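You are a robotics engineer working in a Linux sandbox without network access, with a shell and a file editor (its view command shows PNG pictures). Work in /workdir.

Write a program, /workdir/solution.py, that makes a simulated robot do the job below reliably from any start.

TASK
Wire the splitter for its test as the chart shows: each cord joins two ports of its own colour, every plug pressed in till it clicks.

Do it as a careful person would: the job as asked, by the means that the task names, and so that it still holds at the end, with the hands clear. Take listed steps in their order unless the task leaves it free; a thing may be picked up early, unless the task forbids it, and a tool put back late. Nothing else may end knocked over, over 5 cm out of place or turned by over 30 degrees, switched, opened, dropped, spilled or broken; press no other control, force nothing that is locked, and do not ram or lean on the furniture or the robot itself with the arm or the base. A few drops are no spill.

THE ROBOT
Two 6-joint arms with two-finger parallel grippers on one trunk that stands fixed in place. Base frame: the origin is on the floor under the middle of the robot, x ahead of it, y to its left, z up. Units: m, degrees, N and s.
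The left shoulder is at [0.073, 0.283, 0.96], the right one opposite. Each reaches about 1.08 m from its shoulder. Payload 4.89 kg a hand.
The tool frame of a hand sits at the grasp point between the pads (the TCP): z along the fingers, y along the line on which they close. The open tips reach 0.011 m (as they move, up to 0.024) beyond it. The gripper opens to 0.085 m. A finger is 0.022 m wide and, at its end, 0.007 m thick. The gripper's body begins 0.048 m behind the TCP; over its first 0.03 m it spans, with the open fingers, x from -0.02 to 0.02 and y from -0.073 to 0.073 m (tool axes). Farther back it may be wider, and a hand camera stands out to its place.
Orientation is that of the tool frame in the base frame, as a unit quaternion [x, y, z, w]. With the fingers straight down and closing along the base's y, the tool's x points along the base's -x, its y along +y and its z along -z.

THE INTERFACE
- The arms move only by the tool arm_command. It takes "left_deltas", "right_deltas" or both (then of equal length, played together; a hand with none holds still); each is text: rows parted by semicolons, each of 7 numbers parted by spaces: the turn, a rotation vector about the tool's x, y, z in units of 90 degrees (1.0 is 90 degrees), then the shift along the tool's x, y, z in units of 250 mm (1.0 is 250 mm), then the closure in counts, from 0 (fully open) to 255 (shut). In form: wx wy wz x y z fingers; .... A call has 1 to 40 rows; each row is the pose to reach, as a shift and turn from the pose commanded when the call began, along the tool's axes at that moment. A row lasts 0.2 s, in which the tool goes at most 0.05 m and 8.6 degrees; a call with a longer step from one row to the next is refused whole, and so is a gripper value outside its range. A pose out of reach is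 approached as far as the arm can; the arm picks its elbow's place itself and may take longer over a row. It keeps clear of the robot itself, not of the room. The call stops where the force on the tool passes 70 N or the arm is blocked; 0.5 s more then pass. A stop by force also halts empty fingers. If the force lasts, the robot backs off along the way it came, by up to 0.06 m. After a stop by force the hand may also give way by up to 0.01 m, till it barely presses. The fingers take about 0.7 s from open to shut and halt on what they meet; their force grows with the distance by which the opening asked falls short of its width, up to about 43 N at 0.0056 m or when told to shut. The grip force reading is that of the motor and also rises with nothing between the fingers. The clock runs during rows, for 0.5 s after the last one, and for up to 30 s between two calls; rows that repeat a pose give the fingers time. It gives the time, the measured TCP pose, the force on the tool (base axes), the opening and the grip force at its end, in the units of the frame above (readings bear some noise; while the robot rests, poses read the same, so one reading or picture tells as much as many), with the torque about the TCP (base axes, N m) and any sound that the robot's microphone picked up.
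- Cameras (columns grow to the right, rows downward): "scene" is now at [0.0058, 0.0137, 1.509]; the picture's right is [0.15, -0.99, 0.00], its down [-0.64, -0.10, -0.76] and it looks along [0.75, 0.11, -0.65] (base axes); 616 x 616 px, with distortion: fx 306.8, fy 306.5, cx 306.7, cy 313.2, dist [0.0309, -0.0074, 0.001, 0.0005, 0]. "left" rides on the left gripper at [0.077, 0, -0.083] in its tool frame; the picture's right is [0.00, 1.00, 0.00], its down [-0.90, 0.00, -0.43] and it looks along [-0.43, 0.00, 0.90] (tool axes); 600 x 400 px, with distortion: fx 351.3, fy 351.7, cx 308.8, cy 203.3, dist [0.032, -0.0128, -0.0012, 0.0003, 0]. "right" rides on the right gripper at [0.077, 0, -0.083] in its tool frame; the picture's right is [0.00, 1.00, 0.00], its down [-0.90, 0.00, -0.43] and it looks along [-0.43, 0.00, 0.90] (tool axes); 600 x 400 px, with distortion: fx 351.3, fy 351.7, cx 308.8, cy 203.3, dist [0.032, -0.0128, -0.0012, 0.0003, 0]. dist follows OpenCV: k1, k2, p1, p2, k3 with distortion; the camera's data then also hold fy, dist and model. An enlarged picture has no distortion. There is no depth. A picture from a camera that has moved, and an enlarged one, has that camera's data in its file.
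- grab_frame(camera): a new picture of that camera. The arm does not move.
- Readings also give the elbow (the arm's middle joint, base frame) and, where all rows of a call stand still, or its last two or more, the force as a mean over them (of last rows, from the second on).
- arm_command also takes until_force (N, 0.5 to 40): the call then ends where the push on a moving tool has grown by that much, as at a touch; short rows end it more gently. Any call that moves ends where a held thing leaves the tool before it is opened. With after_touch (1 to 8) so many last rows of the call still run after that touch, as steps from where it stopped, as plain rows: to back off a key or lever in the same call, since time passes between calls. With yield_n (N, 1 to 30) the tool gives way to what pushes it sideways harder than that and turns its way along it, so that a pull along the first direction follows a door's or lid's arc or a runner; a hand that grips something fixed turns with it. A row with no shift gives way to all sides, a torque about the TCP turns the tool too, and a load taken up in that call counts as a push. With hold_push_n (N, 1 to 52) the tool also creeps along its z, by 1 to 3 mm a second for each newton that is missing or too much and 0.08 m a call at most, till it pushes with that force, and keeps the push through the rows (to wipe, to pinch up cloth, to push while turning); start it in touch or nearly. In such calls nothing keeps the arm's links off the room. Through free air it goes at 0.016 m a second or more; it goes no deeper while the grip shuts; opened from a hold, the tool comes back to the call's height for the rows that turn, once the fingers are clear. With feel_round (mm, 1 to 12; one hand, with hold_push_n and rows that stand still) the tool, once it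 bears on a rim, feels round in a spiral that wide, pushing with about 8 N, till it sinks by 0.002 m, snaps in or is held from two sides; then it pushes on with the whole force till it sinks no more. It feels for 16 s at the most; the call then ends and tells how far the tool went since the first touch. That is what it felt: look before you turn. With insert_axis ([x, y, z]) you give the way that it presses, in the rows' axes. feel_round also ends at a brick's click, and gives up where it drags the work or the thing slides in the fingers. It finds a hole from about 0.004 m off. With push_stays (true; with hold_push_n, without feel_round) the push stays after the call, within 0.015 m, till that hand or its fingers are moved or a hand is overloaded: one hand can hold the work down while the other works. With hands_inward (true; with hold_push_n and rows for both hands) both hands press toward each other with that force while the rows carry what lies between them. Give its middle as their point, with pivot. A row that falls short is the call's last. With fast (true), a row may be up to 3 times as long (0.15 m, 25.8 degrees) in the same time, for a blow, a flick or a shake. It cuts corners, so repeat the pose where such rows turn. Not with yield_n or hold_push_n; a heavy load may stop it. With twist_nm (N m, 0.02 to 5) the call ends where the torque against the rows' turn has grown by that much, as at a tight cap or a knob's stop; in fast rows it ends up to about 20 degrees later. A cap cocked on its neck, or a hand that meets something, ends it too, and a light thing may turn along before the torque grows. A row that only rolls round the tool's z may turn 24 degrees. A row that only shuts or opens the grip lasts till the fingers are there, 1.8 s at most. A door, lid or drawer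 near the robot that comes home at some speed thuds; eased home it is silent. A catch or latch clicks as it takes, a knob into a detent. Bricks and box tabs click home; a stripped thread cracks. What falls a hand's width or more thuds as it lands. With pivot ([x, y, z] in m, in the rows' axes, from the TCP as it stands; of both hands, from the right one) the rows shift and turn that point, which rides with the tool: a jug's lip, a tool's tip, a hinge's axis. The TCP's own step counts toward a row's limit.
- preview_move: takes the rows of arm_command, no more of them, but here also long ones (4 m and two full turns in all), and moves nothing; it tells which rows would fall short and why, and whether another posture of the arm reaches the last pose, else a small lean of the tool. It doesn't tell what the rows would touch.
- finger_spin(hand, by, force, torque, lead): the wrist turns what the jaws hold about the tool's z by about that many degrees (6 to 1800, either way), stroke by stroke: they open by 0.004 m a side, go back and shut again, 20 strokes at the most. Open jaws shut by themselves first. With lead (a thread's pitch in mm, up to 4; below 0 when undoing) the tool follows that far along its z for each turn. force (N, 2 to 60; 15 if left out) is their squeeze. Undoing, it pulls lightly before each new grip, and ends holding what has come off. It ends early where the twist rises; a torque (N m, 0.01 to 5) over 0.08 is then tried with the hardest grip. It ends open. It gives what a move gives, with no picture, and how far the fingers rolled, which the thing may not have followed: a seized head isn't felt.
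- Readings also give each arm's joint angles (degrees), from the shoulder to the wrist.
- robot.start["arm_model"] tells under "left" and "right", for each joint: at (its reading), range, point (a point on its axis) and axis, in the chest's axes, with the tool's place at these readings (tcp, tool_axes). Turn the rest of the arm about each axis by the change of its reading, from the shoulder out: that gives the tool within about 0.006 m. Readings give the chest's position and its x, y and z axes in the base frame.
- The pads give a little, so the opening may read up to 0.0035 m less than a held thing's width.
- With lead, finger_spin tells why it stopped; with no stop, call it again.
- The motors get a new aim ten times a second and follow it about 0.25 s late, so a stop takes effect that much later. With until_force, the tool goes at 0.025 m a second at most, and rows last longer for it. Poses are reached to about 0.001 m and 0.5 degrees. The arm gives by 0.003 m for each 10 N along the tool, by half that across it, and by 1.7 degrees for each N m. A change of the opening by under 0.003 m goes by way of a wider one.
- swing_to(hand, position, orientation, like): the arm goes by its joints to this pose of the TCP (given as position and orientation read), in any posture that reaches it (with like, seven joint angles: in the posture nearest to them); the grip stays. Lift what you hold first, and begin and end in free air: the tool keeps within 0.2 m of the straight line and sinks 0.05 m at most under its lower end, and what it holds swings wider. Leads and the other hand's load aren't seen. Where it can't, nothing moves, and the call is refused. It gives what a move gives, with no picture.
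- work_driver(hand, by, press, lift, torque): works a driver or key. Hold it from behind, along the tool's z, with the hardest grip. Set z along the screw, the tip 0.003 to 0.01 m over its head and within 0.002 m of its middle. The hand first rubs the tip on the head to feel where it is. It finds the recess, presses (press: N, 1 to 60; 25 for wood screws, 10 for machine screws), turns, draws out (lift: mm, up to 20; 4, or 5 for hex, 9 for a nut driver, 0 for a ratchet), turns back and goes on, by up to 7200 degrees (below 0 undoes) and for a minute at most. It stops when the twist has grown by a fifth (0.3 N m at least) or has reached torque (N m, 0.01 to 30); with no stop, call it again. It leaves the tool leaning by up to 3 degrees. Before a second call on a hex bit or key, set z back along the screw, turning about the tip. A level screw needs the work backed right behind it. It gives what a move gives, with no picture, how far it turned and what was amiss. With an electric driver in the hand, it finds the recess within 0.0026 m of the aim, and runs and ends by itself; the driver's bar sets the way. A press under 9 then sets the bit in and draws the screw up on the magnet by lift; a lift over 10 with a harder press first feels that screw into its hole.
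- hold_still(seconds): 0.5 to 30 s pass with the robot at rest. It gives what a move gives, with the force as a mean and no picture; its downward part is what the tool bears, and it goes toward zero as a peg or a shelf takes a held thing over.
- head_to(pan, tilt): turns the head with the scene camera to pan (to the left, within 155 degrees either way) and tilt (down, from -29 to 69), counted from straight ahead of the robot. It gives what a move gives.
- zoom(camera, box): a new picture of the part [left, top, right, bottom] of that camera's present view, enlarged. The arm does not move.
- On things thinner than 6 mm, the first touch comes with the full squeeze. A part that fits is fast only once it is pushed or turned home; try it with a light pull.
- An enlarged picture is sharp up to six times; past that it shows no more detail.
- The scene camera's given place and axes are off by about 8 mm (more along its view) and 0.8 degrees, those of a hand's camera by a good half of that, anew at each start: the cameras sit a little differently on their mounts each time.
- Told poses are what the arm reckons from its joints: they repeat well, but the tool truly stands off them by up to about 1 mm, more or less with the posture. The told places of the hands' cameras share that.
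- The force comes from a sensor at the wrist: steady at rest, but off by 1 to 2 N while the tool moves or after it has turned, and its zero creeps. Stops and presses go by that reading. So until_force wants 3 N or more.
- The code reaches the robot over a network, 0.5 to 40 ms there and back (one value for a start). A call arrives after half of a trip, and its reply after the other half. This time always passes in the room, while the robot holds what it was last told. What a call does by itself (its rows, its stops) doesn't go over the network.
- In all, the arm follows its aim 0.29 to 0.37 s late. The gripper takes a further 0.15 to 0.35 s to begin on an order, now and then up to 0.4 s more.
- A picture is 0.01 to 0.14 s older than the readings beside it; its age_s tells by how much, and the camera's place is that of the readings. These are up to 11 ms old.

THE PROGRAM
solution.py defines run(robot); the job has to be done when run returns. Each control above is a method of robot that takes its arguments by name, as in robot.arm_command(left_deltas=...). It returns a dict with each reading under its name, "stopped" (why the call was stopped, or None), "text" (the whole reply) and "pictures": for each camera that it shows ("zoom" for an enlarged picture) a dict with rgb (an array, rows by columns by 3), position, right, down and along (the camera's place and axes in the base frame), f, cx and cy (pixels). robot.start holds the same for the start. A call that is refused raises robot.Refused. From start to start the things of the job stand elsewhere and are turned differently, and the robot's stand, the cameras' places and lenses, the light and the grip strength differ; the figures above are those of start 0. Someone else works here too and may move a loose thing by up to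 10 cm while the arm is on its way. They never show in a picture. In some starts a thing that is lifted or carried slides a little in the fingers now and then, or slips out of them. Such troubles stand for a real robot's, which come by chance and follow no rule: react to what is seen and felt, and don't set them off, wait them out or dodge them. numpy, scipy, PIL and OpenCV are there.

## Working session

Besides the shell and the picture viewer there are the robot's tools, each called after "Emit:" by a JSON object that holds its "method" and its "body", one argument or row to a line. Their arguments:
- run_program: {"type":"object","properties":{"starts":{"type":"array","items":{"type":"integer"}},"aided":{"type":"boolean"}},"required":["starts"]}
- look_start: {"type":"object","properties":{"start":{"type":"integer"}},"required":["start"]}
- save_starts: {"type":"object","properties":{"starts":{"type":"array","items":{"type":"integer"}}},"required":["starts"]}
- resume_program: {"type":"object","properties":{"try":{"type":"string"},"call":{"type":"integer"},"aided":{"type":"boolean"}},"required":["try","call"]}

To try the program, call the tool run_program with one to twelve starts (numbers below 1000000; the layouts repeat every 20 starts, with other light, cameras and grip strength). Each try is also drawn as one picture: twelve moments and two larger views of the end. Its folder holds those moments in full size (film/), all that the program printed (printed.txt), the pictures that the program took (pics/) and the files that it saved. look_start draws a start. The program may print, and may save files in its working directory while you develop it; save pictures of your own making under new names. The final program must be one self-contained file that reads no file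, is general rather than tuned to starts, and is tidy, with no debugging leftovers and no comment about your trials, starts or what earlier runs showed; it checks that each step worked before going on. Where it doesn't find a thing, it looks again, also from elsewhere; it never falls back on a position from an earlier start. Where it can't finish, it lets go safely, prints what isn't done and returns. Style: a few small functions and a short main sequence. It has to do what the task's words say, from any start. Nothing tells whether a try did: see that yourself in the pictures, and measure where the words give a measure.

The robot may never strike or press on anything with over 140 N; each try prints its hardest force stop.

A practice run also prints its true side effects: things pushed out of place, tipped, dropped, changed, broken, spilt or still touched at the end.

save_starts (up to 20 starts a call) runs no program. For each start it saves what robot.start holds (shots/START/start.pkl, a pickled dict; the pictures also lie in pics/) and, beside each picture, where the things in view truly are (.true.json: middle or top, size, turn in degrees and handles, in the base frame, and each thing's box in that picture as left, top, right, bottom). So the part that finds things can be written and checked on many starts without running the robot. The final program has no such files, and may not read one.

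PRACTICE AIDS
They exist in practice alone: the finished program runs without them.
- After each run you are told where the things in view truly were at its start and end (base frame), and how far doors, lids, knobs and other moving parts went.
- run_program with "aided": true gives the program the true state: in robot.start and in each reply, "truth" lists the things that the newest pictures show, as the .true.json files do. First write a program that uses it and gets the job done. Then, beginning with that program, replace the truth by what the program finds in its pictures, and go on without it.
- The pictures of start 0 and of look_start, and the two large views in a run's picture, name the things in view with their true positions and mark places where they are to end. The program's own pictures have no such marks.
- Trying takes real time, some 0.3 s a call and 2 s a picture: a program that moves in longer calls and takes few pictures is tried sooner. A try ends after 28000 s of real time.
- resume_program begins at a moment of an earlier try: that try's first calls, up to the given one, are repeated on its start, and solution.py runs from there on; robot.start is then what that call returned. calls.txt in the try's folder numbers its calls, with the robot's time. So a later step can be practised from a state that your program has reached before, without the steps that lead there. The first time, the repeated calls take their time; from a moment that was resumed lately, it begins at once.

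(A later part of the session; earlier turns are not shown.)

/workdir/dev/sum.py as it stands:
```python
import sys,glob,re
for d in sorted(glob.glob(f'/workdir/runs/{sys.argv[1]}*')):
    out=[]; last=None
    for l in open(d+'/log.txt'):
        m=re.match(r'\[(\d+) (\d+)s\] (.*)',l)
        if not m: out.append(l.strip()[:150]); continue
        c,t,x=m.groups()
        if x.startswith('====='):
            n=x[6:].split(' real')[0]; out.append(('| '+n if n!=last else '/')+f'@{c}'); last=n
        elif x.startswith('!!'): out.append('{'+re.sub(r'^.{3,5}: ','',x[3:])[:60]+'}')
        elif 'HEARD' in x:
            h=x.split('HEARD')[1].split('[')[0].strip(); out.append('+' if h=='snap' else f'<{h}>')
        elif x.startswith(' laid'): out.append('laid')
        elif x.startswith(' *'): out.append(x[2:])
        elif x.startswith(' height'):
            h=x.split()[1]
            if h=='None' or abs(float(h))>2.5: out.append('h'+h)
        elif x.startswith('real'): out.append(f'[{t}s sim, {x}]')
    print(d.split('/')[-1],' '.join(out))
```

```bash
cd /workdir && python3 dev/sum.py 015; tail -22 runs/015_start2/log.txt | cut -c1-260
```

```text
015_start0 | 1310@28 + | IN A@64 {a cord lies at the yellow plug's nose} /@75 reloc w0.8 {the fingers missed the yellow plug and its cord} /@90 {a cord lies at the yellow plug's nose} /@101 reloc w8.4 laid /@118 + | CH 1@154 + | OUT 1@190 + | CH 2@226 + | OUT 2@262 {stopped in row 1 (right hand): the held thing left the tool;} laid /@293 {the orange plug isn't where it was seen} /@301 reloc w9.9 laid /@321 nomouth + | CH 4@357 nomouth {the left hand fell short of its goal} laid /@398 nomouth + | OUT 4@434 box splitter 0.64 (-7.0,-0.0) 0.6 + | CH 3@470 + | OUT 3@506 + | 1550@542 + | IN B@578 + box splitter 0.69 (-5.0,0.5) -0.4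 box splitter 0.53 (-0.5,-0.5) 1.5 {the left hand fell short of its goal} box splitter 0.77 (7.0,-0.4) 0.5 {all twelve plugs are seated.} [1216s sim, real 1447]
015_start1 | 1310@28 box source 0.86 (-5.0,0.2) 0.5 + | IN A@64 + | CH 1@100 + | OUT 1@136 + | CH 2@172 + | OUT 2@208 box splitter 0.56 (-7.0,0.4) -0.5 nomouth {the splitter isn't where it was} laid /@249 {the orange plug isn't where it was seen} /@260 {a cord lies at the orange plug's nose} /@277 reloc w2.0 laid /@297 box splitter 0.60 (-8.5,0.4) 1.0 nomouth {the splitter isn't where it was} laid /@338 {the orange plug isn't where it was seen} /@352 reloc w9.5 laid | CH 4@375 + | OUT 4@411 box splitter 0.63 (-7.5,0.4) 0.8 + | CH 3@447 + | OUT 3@483 + | 1550@519 nomouth + | IN B@555 + box splitter 0.75 (1.2,4.9) -0.2 box splitter 0.84 (0.8,-5.0) 0.5 | OUT 2@633 reloc w2.7 laid /@653 <pop> {something is in the way of the right hand} box splitter 0.82 (-54.7,7.9) -29.0 hNone /@702 reloc {something is in the way of the left hand} /@718 reloc {neither hand can get at the orange plug or its cord} /@731 reloc {neither hand can get at the orange plug or its cord} /@744 {the orange plug isn't where it was seen} /@755 reloc {neither hand can get at the orange plug or its cord} | OUT 3@768 reloc w0.0 {the fingers missed the green plug and its cord} /@789 reloc w10.0 laid /@806 + | OUT 2@875 reloc {neither hand can get at the orange plug or its cord} /@885 reloc {neither hand can get at the orange plug or its cord} /@895 reloc {neither hand can get at the orange plug or its cord} /@905 reloc {neither hand can get at the orange plug or its cord} /@915 reloc {neither hand can get at the orange plug or its cord} /@925 reloc {neither hand can get at the orange plug or its cord} /@935 reloc {neither hand can get at the orange plug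 or its cord} {Not done: no plug is seated in OUT 2.} [1717s sim, real 1909]
015_start2 | 1310@28 + | IN A@67 {a cord lies at the yellow plug's nose} /@81 reloc w9.9 laid /@101 {stopped in row 11 (right hand): the force on the tool passed} {the right hand fell short of its goal} /@104 {stopped in row 1: the simulation cannot go on; the commanded} {the right hand has no way to its goal}
015_start3 | 1310@28 + | IN A@64 + | CH 1@100 + | OUT 1@136 + | CH 2@172 + | OUT 2@208 + | CH 4@244 + | OUT 4@280 + | CH 3@316 + | OUT 3@352 {the green plug isn't seen in the right hand} laid /@385 {the green plug isn't where it was seen} /@399 {the green plug isn't where it was seen} /@413 {the green plug isn't where it was seen} /@424 reloc w0.0 {the fingers missed the green plug and its cord} /@445 {stopped in row 6 (right hand): the force on the tool passed } {the right hand fell short of its goal} /@458 {a cord lies at the green plug's nose} | 1550@469 {a cord lies at the yellow plug's nose} /@480 {the fingers shut to 0.0 mm, not squarely on the yellow plug} /@494 reloc w1.6 laid /@511 {the fingers shut to 0.0 mm, not squarely on the yellow plug} /@525 {the fingers shut to 0.0 mm, not squarely on the yellow plug} /@539 reloc w8.4 laid /@556 {the fingers shut to 0.0 mm, not squarely on the yellow plug} | IN B@570 {the right hand shut to 0.0 mm on the yellow plug} laid /@598 {the fingers shut to 0.0 mm, not squarely on the yellow plug} /@612 {the right hand shut to 0.0 mm on the yellow plug} laid /@640 {the right hand shut to 0.0 mm on the yellow plug} laid /@671 {something is in the way of the left hand} /@683 {the right hand shut to 0.0 mm on the yellow plug} laid /@711 {the yellow plug isn't where it was seen} box meter 0.89 (-21.7,-3.7) 16.3 | OUT 3@755 {the right hand shut to 0.0 mm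 on the green plug} laid /@783 {the right hand shut to 0.0 mm on the green plug} laid /@811 {the right hand shut to 0.0 mm on the green plug} laid /@839 {the right hand shut to 0.0 mm on the green plug} laid /@867 {the right hand shut to 0.0 mm on the green plug} laid /@895 {the right hand shut to 0.0 mm on the green plug} laid /@923 {the right hand shut to 0.0 mm on the green plug} laid | 1550@951 {the fingers shut to 0.0 mm, not squarely on the yellow plug} File "solution.py", line 1393, in run try: _run(spy) ~~~~^^^^^ File "solution.py", line 1261, in run wire(cell) ~~~~^^^^^^ File "solution.py", line 1249, in wire attempt(cell, connect, name) ~~~~~~~^^^^^^^^^^^^^^^^^^^^^ File "solution.py", line 1230, in attempt step(cell, name) ~~~~^^^^^^^^^^^^ File "solution.py", line 1369, in connect if time.time()-D.t0>CAP: raise RuntimeError('time cap') ^^^^^^^^^^^^^^^^^^^^^^^^^^^^^^ RuntimeError: time cap  [1930s sim, real 2433]
[101 176s]  laid (660.0,210.0,743.0)
[101 176s] ===== IN A real 211
[102 176s]    cmd ['left_deltas', 'right_deltas'] stopped in row 11 (right hand): the force on the tool passed its limit at 75 N (the readings are from after the stop) (hand on the   
[102 179s] !! IN A: stopped in row 11 (right hand): the force on the tool passed its limit at 75 N (the readings are from after the stop) (hand on the other arm); the commanded pose is now the measured one
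[103 184s] !! IN A: the right hand fell short of its goal
[104 186s] ===== IN A real 217
[107 188s]  plugs 2 ['(695.8,14.4,745.0)78', '(661.3,23.4,745.0)78', '(671.5,222.5,745.0)30']
[107 188s]   kin 6.5 (695.8,14.4) (661.3,23.4)
[107 188s]  ours {'IN A': '(671.5,222.5,745.0)'}
[107 188s]  grasp right 0 -1.40 (655.9,213.5,766.5) z[ 0.  0. -1.]
[110 195s]   fit 041_INA_study_plug_r 0.95 (-0.0,0.0,-0.0) [-0. -0. -2.] (655.9,214.0,746.3) z[0.88 0.48 0.03] roll-4
[113 200s]   fit 042_INA_study_plug_r 0.86 (0.8,-0.8,0.4) [ -1.  -1. -12.] (656.1,216.3,743.5) z[0.87 0.5  0.02] roll-18
[113 200s]   clutter 0.000
[115 204s]   shut 9.9
[116 205s]  picked 0.0099 (-0.4,0.0,23.2) z[-1.   -0.   -0.03]
[116 205s]  plan giver (721.4,124.3,912.7) z[-0.48  0.67 -0.56] plug (710.0,140.0,900.0) z[-0.5   0.29  0.82] x [ 0.5  -0.68  0.54]
[120 215s]   fit 044_INA_measure_hold_r 0.72 (-0.1,0.6,0.5) [ 0.  2. -1.] (710.7,140.2,900.7) z[-0.48  0.26  0.83] 
[120 215s]  hold right 0.0099 tool in plug (23.3,-0.2,0.4) z[-1.   -0.01 -0.05] (-11.9,10.1)
[123 220s]   shut 9.7
[125 221s]    cmd ['right_deltas'] stopped in row 1: the simulation cannot go on; the commanded pose is now the measured one   
[125 223s] !! IN A: stopped in row 1: the simulation cannot go on; the commanded pose is now the measured one
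[125 223s] !! IN A: the right hand has no way to its goal
```

View /workdir/runs/015_start2/film.png

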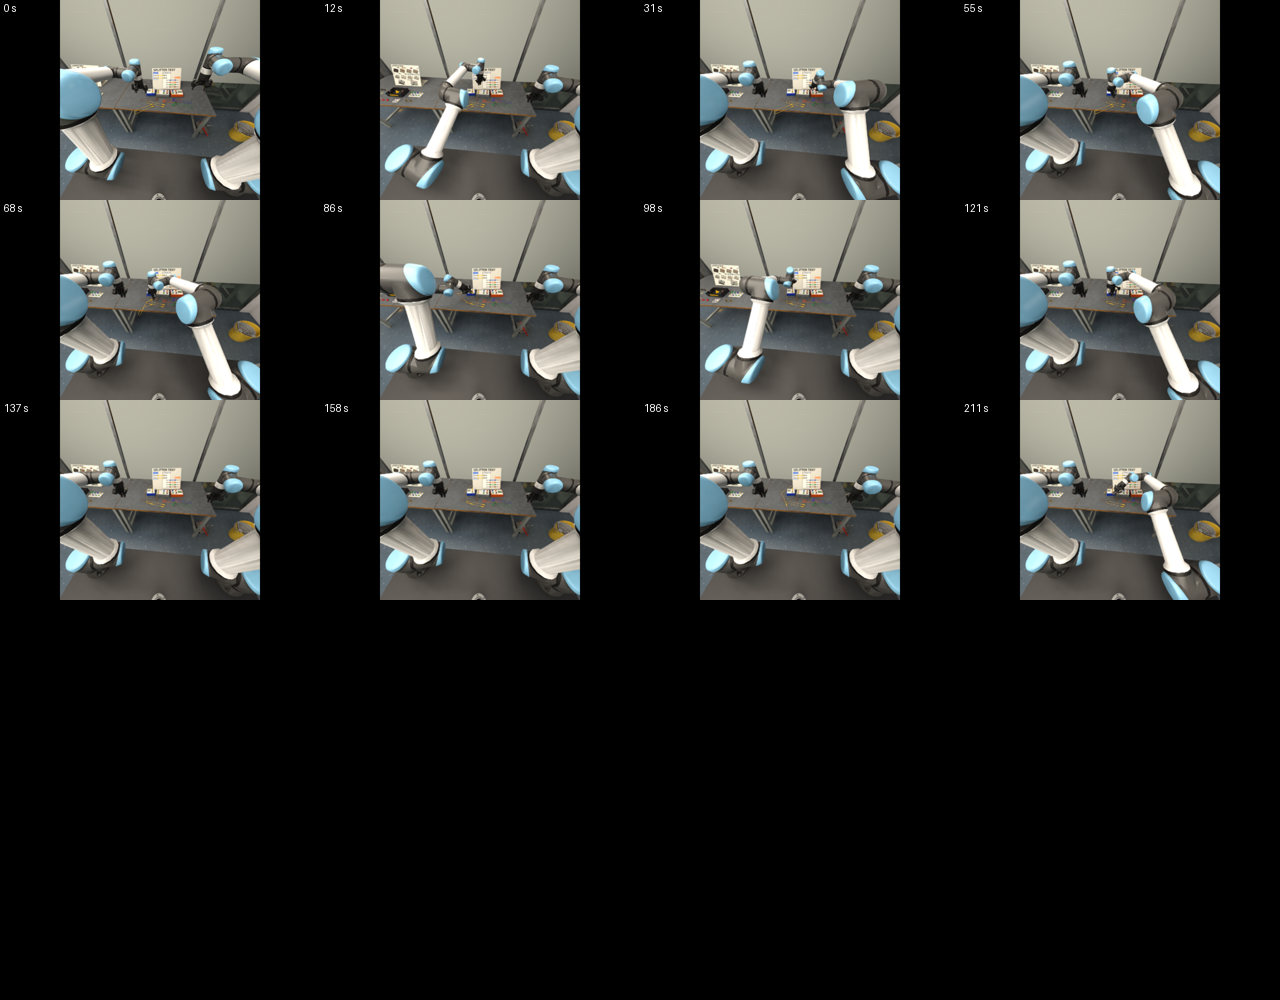

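```bash
cd /workdir; wc -l dev/*.py; cat dev/build.sh; cat dev/kin.py
```

```text
    20 dev/ba0.py
    34 dev/base.py
   131 dev/dbg.py
    14 dev/e1.py
    25 dev/e2.py
    37 dev/e3.py
    42 dev/e4.py
    14 dev/e5.py
    11 dev/e6.py
    21 dev/e7.py
    10 dev/e8.py
   746 dev/job.py
   486 dev/job_v1.py
   149 dev/kin.py
   140 dev/kin_v1.py
     6 dev/load.py
    14 dev/mo.py
    12 dev/mont.py
    24 dev/off.py
    69 dev/rig.py
   367 dev/see.py
   314 dev/see_v1.py
    19 dev/sum.py
    27 dev/t_col.py
    37 dev/t_dim.py
    31 dev/t_fit.py
     9 dev/t_h.py
    24 dev/t_kin.py
    23 dev/t_port.py
    39 dev/tri.py
  2895 total
#!/bin/bash
# usage: build.sh final | [ONLY-list] [RESUME-state]
cd /workdir
{ cat dev/kin.py; echo; echo; cat dev/see.py; echo; echo; cat dev/job.py
if [ "$1" != final ]; then echo "ONLY=[$1]; RESUME='$2'"; cat dev/dbg.py; fi; } > solution.py
python3 -c "import ast;ast.parse(open('solution.py').read())" && wc -l solution.py
import itertools
from collections import namedtuple

import cv2
import numpy as np
from numpy.linalg import inv, norm
from scipy import ndimage
from scipy.optimize import least_squares
from scipy.spatial.transform import Rotation

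UP = np.array([0.0, 0.0, 1.0])
SIDE = {"left": 1, "right": -1}
OTHER = {"left": "right", "right": "left"}
UPPER_ARM, FOREARM, WRIST_OFFSET, WRIST_LINK, HAND_LENGTH = 0.425, 0.392, 0.134, 0.100, 0.242
JOINT_LOW = np.array([-120, -60, 12, -60, 22, -170])
JOINT_HIGH = np.array([120, 105, 155, 250, 158, 170])
CAMERA_AT = np.array([0.077, 0.0, -0.083])
CAMERA_TILT = 25.5
TIP = 0.024


def unit(v):
    v = np.asarray(v, float)
    return v / norm(v)


def turn(axis, degrees):
    return Rotation.from_rotvec(unit(axis) * np.radians(degrees)).as_matrix()


def heading(degrees):
    angle = np.radians(degrees)
    return np.stack([np.cos(angle), np.sin(angle), 0 * angle], -1)


def yaw_of(direction):
    return np.degrees(np.arctan2(direction[1], direction[0]))


def frame(p, z, x):
    """Pose at p with the given z axis and its x axis as near to x as can be."""
    z = unit(z)
    x = unit(x - z * (x @ z))
    pose = np.eye(4)
    pose[:3] = np.c_[x, np.cross(z, x), z, p]
    return pose


def shifted(pose, by):
    pose = pose.copy()
    pose[:3, 3] += by
    return pose


def backed(pose, distance):
    return shifted(pose, -distance * pose[:3, 2])


def swung(pose, point, axis, degrees):
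    """The pose turned about an axis through a point."""
    motion = np.eye(4)
    motion[:3, :3] = turn(axis, degrees)
    return shifted(motion @ shifted(pose, -point), point)


def apply(pose, points):
    return np.asarray(points) @ pose[:3, :3].T + pose[:3, 3]


def angle_between(a, b):
    return np.degrees(Rotation.from_matrix(a[:3, :3].T @ b[:3, :3]).magnitude())


def solve_arm(hand, pose):
    """Joint angles, the arm's corner points and the wrist axis for a tool pose; None out of reach."""
    side, x, z = SIDE[hand], pose[:3, 0], pose[:3, 2]
    base = np.array([0.06, 0.42 * side, 0.96])
    wrist = pose[:3, 3] - HAND_LENGTH * z
    d = wrist - base
    yaw = np.arctan2(d[1], d[0]) + side * np.arcsin(WRIST_OFFSET / np.hypot(d[0], d[1]))
    ahead, across = heading(np.degrees(yaw)), heading(np.degrees(yaw) + 90)
    link = unit(np.cross(z, across))
    knuckle = wrist - WRIST_LINK * link
    r, h = (knuckle - base) @ ahead, knuckle[2] - base[2]
    bend = (r * r + h * h - UPPER_ARM ** 2 - FOREARM ** 2) / (2 * UPPER_ARM * FOREARM)
    if abs(bend) > 1:
        return None
    bend = np.arccos(bend)
    lift = np.arctan2(r, h) - np.arctan2(FOREARM * np.sin(bend), UPPER_ARM + FOREARM * np.cos(bend))
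    joints = np.degrees([-side * yaw, lift, bend, lift + bend + np.arctan2(link[2], link @ ahead),
                         np.arccos(-side * z @ across), side * np.arctan2(np.cross(link, x) @ z, -link @ x)])
    elbow = base + UPPER_ARM * (np.sin(lift) * ahead + np.cos(lift) * UP)
    return joints, np.array([elbow, base + r * ahead + h * UP, knuckle, wrist]), link


def joint_margin(hand, pose):
    arm = solve_arm(hand, pose)
    return -99.0 if arm is None else min((arm[0] - JOINT_LOW).min(), (JOINT_HIGH - arm[0]).min())


def path(hand, start, goal, step=0.04, swing=7.0):
    """Poses along a straight line; the last joint never passes through its stop."""
    arms = solve_arm(hand, start), solve_arm(hand, goal)
    if arms[0] is None or arms[1] is None:
        return None
    rolls = arms[0][0][5], arms[1][0][5]
    z0, z1 = start[:3, 2], goal[:3, 2]
    count = int(max(1, np.ceil(norm(goal[:3, 3] - start[:3, 3]) / step),
                    np.ceil(angle_between(start, goal) / swing)))
    while True:
        poses = [start]
        for t in np.arange(1, count) / count:
            pose = frame((1 - t) * start[:3, 3] + t * goal[:3, 3], (1 - t) * z0 + t * z1, np.array([0.3, 0.5, 0.1]))
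            arm = solve_arm(hand, pose)
            if arm is None:
                return None
            roll = (1 - t) * rolls[0] + t * rolls[1]
            pose[:3, :3] = turn(pose[:3, 2], SIDE[hand] * (arm[0][5] - roll)) @ pose[:3, :3]
            poses.append(pose)
        poses.append(goal)
        worst = max(angle_between(a, b) for a, b in zip(poses, poses[1:]))
        if worst <= swing + 0.5:
            return poses[1:]
        if count > 150:
            return None
        count = int(np.ceil(count * worst / swing))


FINGER_BALLS = np.array([[x, side * y, z, 0.0035] for x in (-0.0075, 0, 0.0075) for side in (1, -1)
                         for y, z in ((0.0125, 0.0205), (0.016, 0.009), (0.018, -0.004), (0.0185, -0.017))])
HAND_BALLS = np.array([[0, side * y, z, r] for side in (1, -1) for y, z, r in (
    (0.027, -0.032, 0.014), (0.041, -0.052, 0.014), (0.053, -0.072, 0.014), (0.02, -0.08, 0.025))] + [
    (0, 0, -0.12, 0.042), (0, 0, -0.16, 0.04), (0, 0, -0.2, 0.045), (0, 0, -0.25, 0.06),
    (-0.042, 0, -0.105, 0.026), (0.08, 0, -0.101, 0.023), (0.052, 0, -0.117, 0.018)])


def placed_balls(pose, balls):
    return np.c_[apply(pose, balls[:, :3]), balls[:, 3]]


def arm_balls(hand, pose):
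    """Spheres (x, y, z, radius) that cover the forearm, the wrist and the hand without its fingers."""
    corners = solve_arm(hand, pose)[1]
    links = np.vstack([np.linspace(corners[i], corners[i + 1], n) for i, n in enumerate((8, 3, 2))])
    return np.vstack([placed_balls(pose, HAND_BALLS), np.c_[links, np.full(len(links), 0.062)]])


def gap(a, b):
    return (norm(a[:, None, :3] - b[None, :, :3], axis=2) - a[:, None, 3] - b[None, :, 3]).min()
```

```bash
cd /workdir; cat dev/see.py
```

```text
TABLE_Z, BOX_TOP, MOUTH_Z = 0.740, 0.7885, 0.802
MOUTH = np.array([0.0087, 0.0104])
NARROW, WIDE = 0.0084, 0.0100
PANELS = {"splitter": (0.1025, 0.167), "meter": (0.1025, 0.154), "source": (0.1025, 0.1065)}
Port = namedtuple("Port", "box colour x y")
PORTS = {"IN A": Port("splitter", "yellow", 0.022, 0.064), "IN B": Port("splitter", "yellow", -0.026, 0.064),
         "OUT 1": Port("splitter", "blue", 0.022, -0.014), "OUT 2": Port("splitter", "orange", 0.022, -0.060),
         "OUT 3": Port("splitter", "green", -0.026, -0.014), "OUT 4": Port("splitter", "brown", -0.026, -0.060),
         "CH 1": Port("meter", "blue", 0.022, 0.056), "CH 2": Port("meter", "orange", 0.022, 0.010),
         "CH 3": Port("meter", "green", -0.026, 0.056), "CH 4": Port("meter", "brown", -0.026, 0.010),
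         "1310": Port("source", "yellow", 0.022, -0.024), "1550": Port("source", "yellow", -0.026, -0.024)}
HUES = {"yellow": (46, 14), "green": (130, 40), "blue": (226, 35), "orange": (19, 15), "brown": (21, 15)}


class View:
    """A picture, white-balanced, with its camera's pose corrected by the camera's mounting error."""

    def __init__(self, picture, mount=np.eye(4), grey=np.full(3, 100.0)):
        self.told = frame(picture["position"], picture["along"], np.asarray(picture["right"]))
        self.pose = self.told @ mount
        self.eye = self.pose[:3, 3]
        self.focal = np.array([picture["f"], picture.get("fy", picture["f"])])
        self.centre = np.array([picture["cx"], picture["cy"]])
        self.dist = picture.get("dist", np.zeros(5))
        self.rgb = (picture["rgb"] / grey).astype(np.float32)
        self.tints = {}

    def pixels(self, points):
        local = (np.asarray(points) - self.eye) @ self.pose[:3, :3]
        xy = np.clip(local[..., :2] / np.maximum(local[..., 2:], 1e-3), -1.5, 1.5)
        x, y = xy[..., :1], xy[..., 1:]
        k1, k2, p1, p2, k3 = self.dist
        r2 = x * x + y * y
        xy = xy * (1 + r2 * (k1 + r2 * (k2 + r2 * k3))) + 2 * xy * (p1 * y + p2 * x) + r2 * np.array([p2, p1])
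        return xy * self.focal + self.centre

    def sample(self, image, points, outside=0.0):
        uv = self.pixels(points)
        flat = uv.reshape(-1, 2).T[::-1]
        if image.ndim == 3:
            return np.stack([self.sample(image[..., c], points, outside) for c in range(3)], -1)
        return ndimage.map_coordinates(image, flat, order=1, cval=outside).reshape(uv.shape[:-1])

    def shows(self, points, border=0):
        uv = self.pixels(points)
        return ((uv >= border) & (uv < np.array(self.rgb.shape[1::-1]) - border)).all(-1)

    def tint(self, colour=None):
        """How much (0 to 1) each pixel has this colour, or any colour."""
        if colour not in self.tints:
            hue, saturation, value = cv2.split(cv2.cvtColor(cv2.GaussianBlur(self.rgb, (0, 0), 0.7), cv2.COLOR_RGB2HSV))
            tint = np.clip((saturation * value / (value + 0.15) - 0.17) / 0.33, 0, 1)
            if colour:
                middle, width = HUES[colour]
                tint *= np.clip((width - np.abs((hue - middle + 180) % 360 - 180)) / 4 + 0.5, 0, 1)
            self.tints[colour] = tint
        return self.tints[colour]


def grid(pose, x_range, y_range, step):
    x, y = np.meshgrid(np.arange(x_range[0], x_range[1] + step / 2, step),
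                       np.arange(y_range[0], y_range[1] + step / 2, step), indexing="ij")
    return apply(pose, np.stack([x, y, 0 * x], -1))


def level(x, y, z, yaw=0.0):
    return frame([x, y, z], UP, heading(yaw))


def table_grey(picture):
    view = View(picture, grey=np.ones(3))
    points = grid(level(0, 0, TABLE_Z), (0.62, 0.82), (-0.5, 0.5), 0.005)
    return np.median(view.sample(view.rgb, points[view.shows(points, 2)]), 0)


def box_mean(image, size, step):
    return cv2.blur(image, tuple(int(round(s / step / 2)) * 2 + 1 for s in size[::-1]))


def mouth_contrast(value, step):
    """How much darker a mouth-sized patch is than its rim."""
    inner, outer = MOUTH - 0.0015, MOUTH + 0.002
    inside = box_mean(value, inner, step)
    rim = (box_mean(value, outer, step) * outer.prod() - inside * inner.prod()) / (outer.prod() - inner.prod())
    return 1 - (inside + 0.1) / (rim + 0.1)


def spot_box(view, box, around=(0.9, 0.0), within=(0.14, 0.5)):
    """(match up to 1, pose) of a box, from the edges of its white panel and the colours of its ports."""
    step, half = 0.001, np.add(within, 0.12)
    points = grid(level(*around, BOX_TOP), (-half[0], half[0]), (-half[1], half[1]), step)
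    white = np.log(view.sample(view.rgb.min(2), points, np.nan) + 0.2)
    own = [port for port in PORTS.values() if port.box == box]
    tints = {colour: box_mean(view.sample(view.tint(colour), points + 0.007 * UP), (0.014, 0.014), step)
             for colour in {port.colour for port in own}}
    rim = np.array([point for t in np.linspace(-0.9, 0.9, 10) for point in ((1, t), (-1, t), (t, 1), (t, -1))])

    def cells(offsets):
        return np.round(offsets / step).astype(int) @ [white.shape[1], 1]

    def match(middles, yaw, margin):
        def read(image, offsets):
            return image.ravel()[middles[:, None] + cells(offsets @ turn(UP, yaw)[:2, :2].T)]

        inside, outside = (read(white, rim * PANELS[box] / 2 + np.trunc(rim) * d) for d in (-margin, margin))
        border = np.nan_to_num(np.clip((inside - outside) / 0.4, -1, 1)).mean(1)
        ports = np.mean([np.minimum(read(tints[p.colour], np.array([[p.x, p.y]]))[:, 0] / 0.3, 1) for p in own], 0)
        return border * (0.3 + 0.7 * ports)

    place, yaw = around, 0
    for span, pitch, turns in ((within, 0.004, np.arange(-45, 46, 3)), ((0.006, 0.006), step, np.arange(-4, 4.1, 0.5))):
        places = grid(level(*place, 0), (-span[0], span[0]), (-span[1], span[1]), pitch).reshape(-1, 3)[:, :2]
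        scores = np.array([match(cells(places - points[0, 0, :2]), yaw + by, 0.0005 + pitch) for by in turns])
        best = np.nonzero(scores > scores.max() - (0.03 if pitch == step else 1e-6))
        yaw, place = yaw + np.median(turns[best[0]]), np.median(places[best[1]], 0)
    return scores.max(), level(*place, MOUTH_Z, yaw)


def beside_box(box, pose, points):
    """Distance of points from a box's outline, seen from above; negative inside."""
    over = np.abs(apply(inv(pose), points)[..., :2]) - np.array(PANELS[box]) / 2 - 0.004
    return norm(np.maximum(over, 0), axis=-1) + np.minimum(over.max(-1), 0)


def port_pose(boxes, name):
    port = PORTS[name]
    return boxes[port.box] @ level(port.x, port.y, 0)


def find_mouth(view, port, reach=0.006):
    """The middle of a port's mouth near the expected pose, on that pose's level; None if it isn't clear."""
    step, half = 0.0002, reach + 0.008
    points = grid(port, (-half, half), (-half, half), step)
    value = view.sample(view.rgb.max(2), points)
    contrast = mouth_contrast(value, step)
    edge = int(0.008 / step)
    i, j = np.add(np.unravel_index(contrast[edge:-edge, edge:-edge].argmax(), contrast[edge:-edge, edge:-edge].shape), edge)
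    if contrast[i, j] < 0.12 or not view.shows(points[i - 35:i + 36:70, j - 35:j + 36:70]).all():
        return None
    middle, pixel = [], norm(port[:3, 3] - view.eye) / view.focal[0]
    for axis, profile in enumerate((np.median(value[i - 38:i + 39, j - 15:j + 16], 1),
                                    np.median(value[i - 12:i + 13, j - 38:j + 39], 0))):
        sides = []
        for outward in (profile[38::-1], profile[38:]):
            rim = int(MOUTH[axis] / 2 / step)
            dark, top = np.median(outward[:rim - 5]), rim - 5 + outward[rim - 5:rim + 7].argmax()
            bar = dark + 0.4 * (outward[top] - dark)
            k = top - np.argmax(outward[top::-1] < bar)
            sides.append(step * (k + (bar - outward[k]) / max(outward[k + 1] - outward[k], 1e-6)))
        if not -max(0.0012, 3 * pixel) < sum(sides) - MOUTH[axis] < 0.0008:
            return None
        middle.append((sides[1] - sides[0]) / 2)
    return points[i, j] + port[:3, :2] @ middle


def small_motion(six):
    pose = np.eye(4)
    pose[:3, :3] = Rotation.from_rotvec(six[3:]).as_matrix()
    pose[:3, 3] = six[:3]
    return pose


def adjust(views, boxes, reach):
    """Fits both cameras' mounts and the boxes' poses to the mouths seen in (hand, view) pairs.

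    Gives the mounts, the poses and, for each mouth that agrees, the hand that saw it.
    """
    sightings = [(hand, view, name, find_mouth(view, port_pose(boxes, name), reach))
                 for hand, view in views for name in PORTS if view.shows(port_pose(boxes, name)[:3, 3])]
    sightings = [s for s in sightings if s[3] is not None]
    if not sightings:
        return dict.fromkeys(SIDE, np.eye(4)), boxes, []
    told = np.array([view.told for _, view, _, _ in sightings])
    seen = np.array([apply(inv(view.pose), point) for _, view, _, point in sightings])
    spread = np.r_[np.tile([0.004] * 3 + [0.008] * 3, 2), np.tile([0.02, 0.02, 0.1], len(boxes)), 0.001]

    def unpack(v):
        mounts = {hand: small_motion(v[6 * k:6 * k + 6]) for k, hand in enumerate(SIDE)}
        moves = v[12:-1].reshape(-1, 3)
        return mounts, {box: boxes[box] @ small_motion([x, y, v[-1], 0, 0, yaw]) for box, (x, y, yaw) in zip(boxes, moves)}

    def errors(v):
        mounts, moved = unpack(v)
        places = {name: port_pose(moved, name)[:, 3] for name in PORTS}
        cameras = told @ np.array([mounts[s[0]] for s in sightings])
        local = np.einsum("nij,nj->ni", inv(cameras), [places[s[2]] for s in sightings])
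        return np.r_[(local[:, :2] - seen[:, :2] * local[:, 2:3] / seen[:, 2:]).ravel() / 0.0003, v / spread]

    fit = least_squares(errors, 0 * spread, x_scale=spread, loss="cauchy", f_scale=reach / 0.0015)
    good = np.hypot(*fit.fun[:2 * len(sightings)].reshape(-1, 2).T) < 3
    return *unpack(fit.x), [s[0] for s, ok in zip(sightings, good) if ok]


def block(wide, narrow, front, rear):
    return np.array(list(itertools.product((-narrow / 2, narrow / 2), (-wide / 2, wide / 2), (front, rear))))


def cone(*rings):
    return np.array([radius * heading(a) + s * UP for s, radius in rings for a in range(0, 360, 30)])


PLUG_PARTS = [block(0.0091, 0.0074, 0, 0.0093), block(WIDE, NARROW, 0.0093, 0.0268), cone((0.0268, 0.0034), (0.0445, 0.002))]
CORD_STUB = cone((0.043, 0.003), (0.06, 0.003))


def likeness(view, colour, noses, axes):
    """How well (up to 1) plugs with these nose points and rearward axes match the picture."""
    rays = noses - view.eye
    rays /= norm(rays, axis=-1, keepdims=True)
    across = np.cross(axes, rays)
    sine = np.maximum(norm(across, axis=-1, keepdims=True), 0.3)
    across, overhang = across / sine, 4.5 * np.sqrt(1 - np.minimum(sine, 1) ** 2) / sine

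    def tint(along, aside, lead=0):
        points = [noses + (axes * (s + lead) + across * t) / 1000 for s in along for t in aside]
        return view.sample(view.tint(colour), np.array(points)).mean(0)

    nose, body, boot = tint((2, 6), (-2.5, 2.5)), tint((10, 15, 20, 25), (-3, 3)), tint((31, 36, 41, 46), (0,))
    ahead = tint((-2.5, -5), (-2.5, 2.5), -overhang[..., :1])
    flanks = tint((3, 13, 23), (-9, 9)) + tint((33, 38, 43), (-5, 5), overhang[..., :1])
    return (nose + body) * 0.4 + boot * 0.2 - 0.3 * ahead - 0.35 * flanks


def brightness(view, colour, plug):
    """Red of a plug's body over the grey around it: it tells orange from brown."""
    patch = grid(level(*apply(plug, [0, 0, 0.015])), (-0.025, 0.025), (-0.025, 0.025), 0.002)
    grey = view.sample(view.rgb, patch)[view.shows(patch) & (view.sample(view.tint(), patch) < 0.1)]
    body = grid(frame(plug[:3, 3], UP, plug[:3, 2]), (0.003, 0.025), (-0.002, 0.002), 0.001) + 0.004 * UP
    return np.percentile(view.sample(view.rgb[..., 0], body), 70) / np.percentile(grey[:, 0], 65)


def spot_plugs(view, colour, points):
    """(likeness, pose) of the plugs of this colour that lie level with their middle near the points."""
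    offsets = np.array([[0, 0, 0]] + [0.0025 * heading(a) for a in range(0, 360, 60)])
    points = points[view.sample(view.tint(colour), points) > 0.6]
    points = points[view.sample(view.tint(colour), points + offsets[:, None]).mean(0) > 0.7]
    if not len(points):
        return []
    axes = heading(np.arange(0, 360, 6))
    noses = points[:, None] - 0.014 * axes
    scores = likeness(view, colour, noses, np.broadcast_to(axes, noses.shape))
    found = []
    while scores.max() > 0.5:
        i, j = np.unravel_index(scores.argmax(), scores.shape)
        plug = frame(noses[i, j], axes[j], np.cross(UP, axes[j]))
        if colour not in ("orange", "brown") or (brightness(view, colour, plug) > 1.75) == (colour == "orange"):
            found.append((scores[i, j], plug))
        local = apply(inv(plug), points)
        scores[(np.abs(local[:, 0]) < 0.007) & (np.abs(local[:, 2] - 0.018) < 0.024)] = 0
    return found


def outline(view, plug):
    """Points of the plug's silhouette (in the plug's frame) with their outward normals in the picture."""
    solids = [apply(plug, part) for part in PLUG_PARTS + [CORD_STUB]]
    flat = [view.pixels(solid).astype(np.float32) for solid in solids]
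    hulls = [cv2.convexHull(f, returnPoints=False)[:, 0] for f in flat]
    points, normals = [], []
    for k, part in enumerate(PLUG_PARTS):
        for a, b in zip(hulls[k], np.roll(hulls[k], -1)):
            count = int(norm(part[a] - part[b]) / 0.0012)
            normal = unit((flat[k][b] - flat[k][a])[::-1] * [1, -1] + 1e-9)
            for t in (np.arange(count) + 0.5) / max(count, 1):
                at = tuple(map(float, flat[k][a] + t * (flat[k][b] - flat[k][a])))
                if all(cv2.pointPolygonTest(f[h], at, True) < -2 for n, (f, h) in enumerate(zip(flat, hulls)) if n != k):
                    points.append(part[a] + t * (part[b] - part[a]))
                    normals.append(normal)
    return np.reshape(points, (-1, 3)), np.reshape(normals, (-1, 2))


def edges(view, colour, plug, reach):
    """Silhouette points, their normals, the colour edges found near them (pixels) and metres per pixel."""
    points, normals = outline(view, plug)
    scale = norm(plug[:3, 3] - view.eye) / view.focal[0]
    shifts = np.linspace(-reach, reach, 41)
    spots = view.pixels(apply(plug, points))[:, None] + normals[:, None] * shifts[:, None] / scale
    half = normals[:, None] * max(0.0004 / scale, 1.5)
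    inside, outside = (ndimage.map_coordinates(view.tint(colour), np.moveaxis(spots + d, -1, 0)[::-1], order=1, mode="nearest")
                       for d in (-half, half))
    drop = np.maximum(inside - outside, 0)
    best = (drop * np.exp(-0.5 * (shifts / reach) ** 2)).argmax(1)
    weight = drop ** 2 * (np.abs(shifts - shifts[best, None]) < 2.5 * norm(half[:1]) * scale) + 1e-9
    found = (spots * weight[..., None]).sum(1) / weight.sum(1)[:, None]
    clear = drop.max(1, initial=0) > 0.35
    return points[clear], normals[clear], found[clear], scale, len(points)


def fit_plug(views, colour, guess, spread):
    """Pose of a plug from its silhouettes, and the share of the silhouette that agrees.

    spread: how far off the guess may be (m along, degrees about its axes).
    """
    middle = level(0, 0, 0.016)
    spread = np.r_[spread[:3], np.radians(spread[3:]), np.full(3 * len(views), 0.0003)]
    v = 0 * spread

    def placed(v, k=None):
        pose = guess @ middle @ small_motion(v[:6]) @ inv(middle)
        return pose if k is None else shifted(pose, v[6 + 3 * k:9 + 3 * k])

    def misses(v):
        return np.concatenate([((view.pixels(apply(placed(v, k), points)) - found) * normals).sum(1) * scale
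                               for k, (view, (points, normals, found, scale, _)) in enumerate(zip(views, seen))])

    for reach in (0.004, 0.003, 0.002, 0.0012, 0.0008):
        seen = [edges(view, colour, placed(v, k), reach) for k, view in enumerate(views)]
        for _ in range(3):
            miss = misses(v)
            slopes = np.array([misses(v + d) - miss for d in np.diag(spread * 0.01)]).T * 100
            weights = 1 / (0.0005 ** 2 * (1 + (miss / (0.3 * reach)) ** 2) ** 2)
            normal = (slopes.T * weights) @ slopes + np.eye(len(v))
            v = v - spread * np.linalg.solve(normal, (slopes.T * weights) @ miss + v / spread)
    return placed(v), (np.abs(misses(v)) < 0.0005).sum() / max(sum(s[4] for s in seen), 20)


def best_fit(views, colour, guesses, spread):
    """The best fit from any of the guesses; the first is preferred."""
    fits = [fit_plug(views, colour, guess, np.array(spread)) for guess in guesses]
    return max(fits, key=lambda fit: fit[1] + 0.05 * (fit is fits[0]))


def fit_held(views, colour, plug, normal):
    """Fits a plug that may have slid and turned between pads with this normal."""
    slides = grid(frame([0, 0, 0], normal, plug[:3, 2]), (-0.008, 0.008), (-0.008, 0.008), 0.001).reshape(-1, 3)
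    guesses = []
    for degrees in range(-28, 29, 4):
        turned = swung(plug, middle_of(plug), normal, degrees)
        noses, axes = turned[:3, 3] + slides, np.broadcast_to(turned[:3, 2], slides.shape)
        scores = sum(likeness(view, colour, noses, axes) for view in views) - 10 * norm(slides, axis=1) - abs(degrees) / 400
        guesses.append((scores.max(), shifted(turned, slides[scores.argmax()])))
    guesses = [guess for _, guess in sorted(guesses, key=lambda g: -g[0])[:2]]
    stiff = np.abs(plug[:3, :3].T @ normal)
    return best_fit(views, colour, [plug] + guesses, np.r_[0.002 - 0.001 * stiff, 2 + 4 * stiff])


def middle_of(plug):
    return apply(plug, [0, 0, 0.018])


def floor_of(point):
    """The height of the surface on which a thing at this point lies."""
    return TABLE_Z if point[2] < BOX_TOP - 0.005 else BOX_TOP


def agreed_tint(views, points, colour=None):
    """The colour that all views which show these points see there."""
    return np.nan_to_num(np.fmin.reduce([view.sample(view.tint(colour), points, np.nan) for view in views]))


def trace_cord(views, colour, plug, length):
    """(point, direction) every 6 mm along the cord of a lying plug, as far as it lies on the same surface."""
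    point, yaw = np.r_[apply(plug, 0.042 * UP)[:2], floor_of(plug[:3, 3]) + 0.003], yaw_of(plug[:3, 2])
    bends, trace = np.arange(-40, 41, 4), []
    while len(trace) * 0.006 < length:
        ahead = point + heading(yaw + bends)[:, None] * np.array([0.003, 0.006, 0.009, 0.012])[:, None]
        scores = agreed_tint(views, ahead, colour).mean(1) - np.abs(bends) / 400
        if scores.max() < 0.15:
            break
        point, yaw = ahead[scores.argmax(), 1], yaw + bends[scores.argmax()]
        trace.append((point, heading(yaw)))
    return trace


def clutter(views, point, along, width):
    """The share of the fingers' room, beside a thing of this width at this point, that other things take."""
    room = grid(frame(np.r_[point[:2], floor_of(point) + 0.003], UP, along), (-0.012, 0.012), (-0.016, 0.016), 0.001)
    return agreed_tint(views, room[:, np.abs(np.arange(-16, 17)) / 1000 > width / 2 + 0.002]).mean()
```

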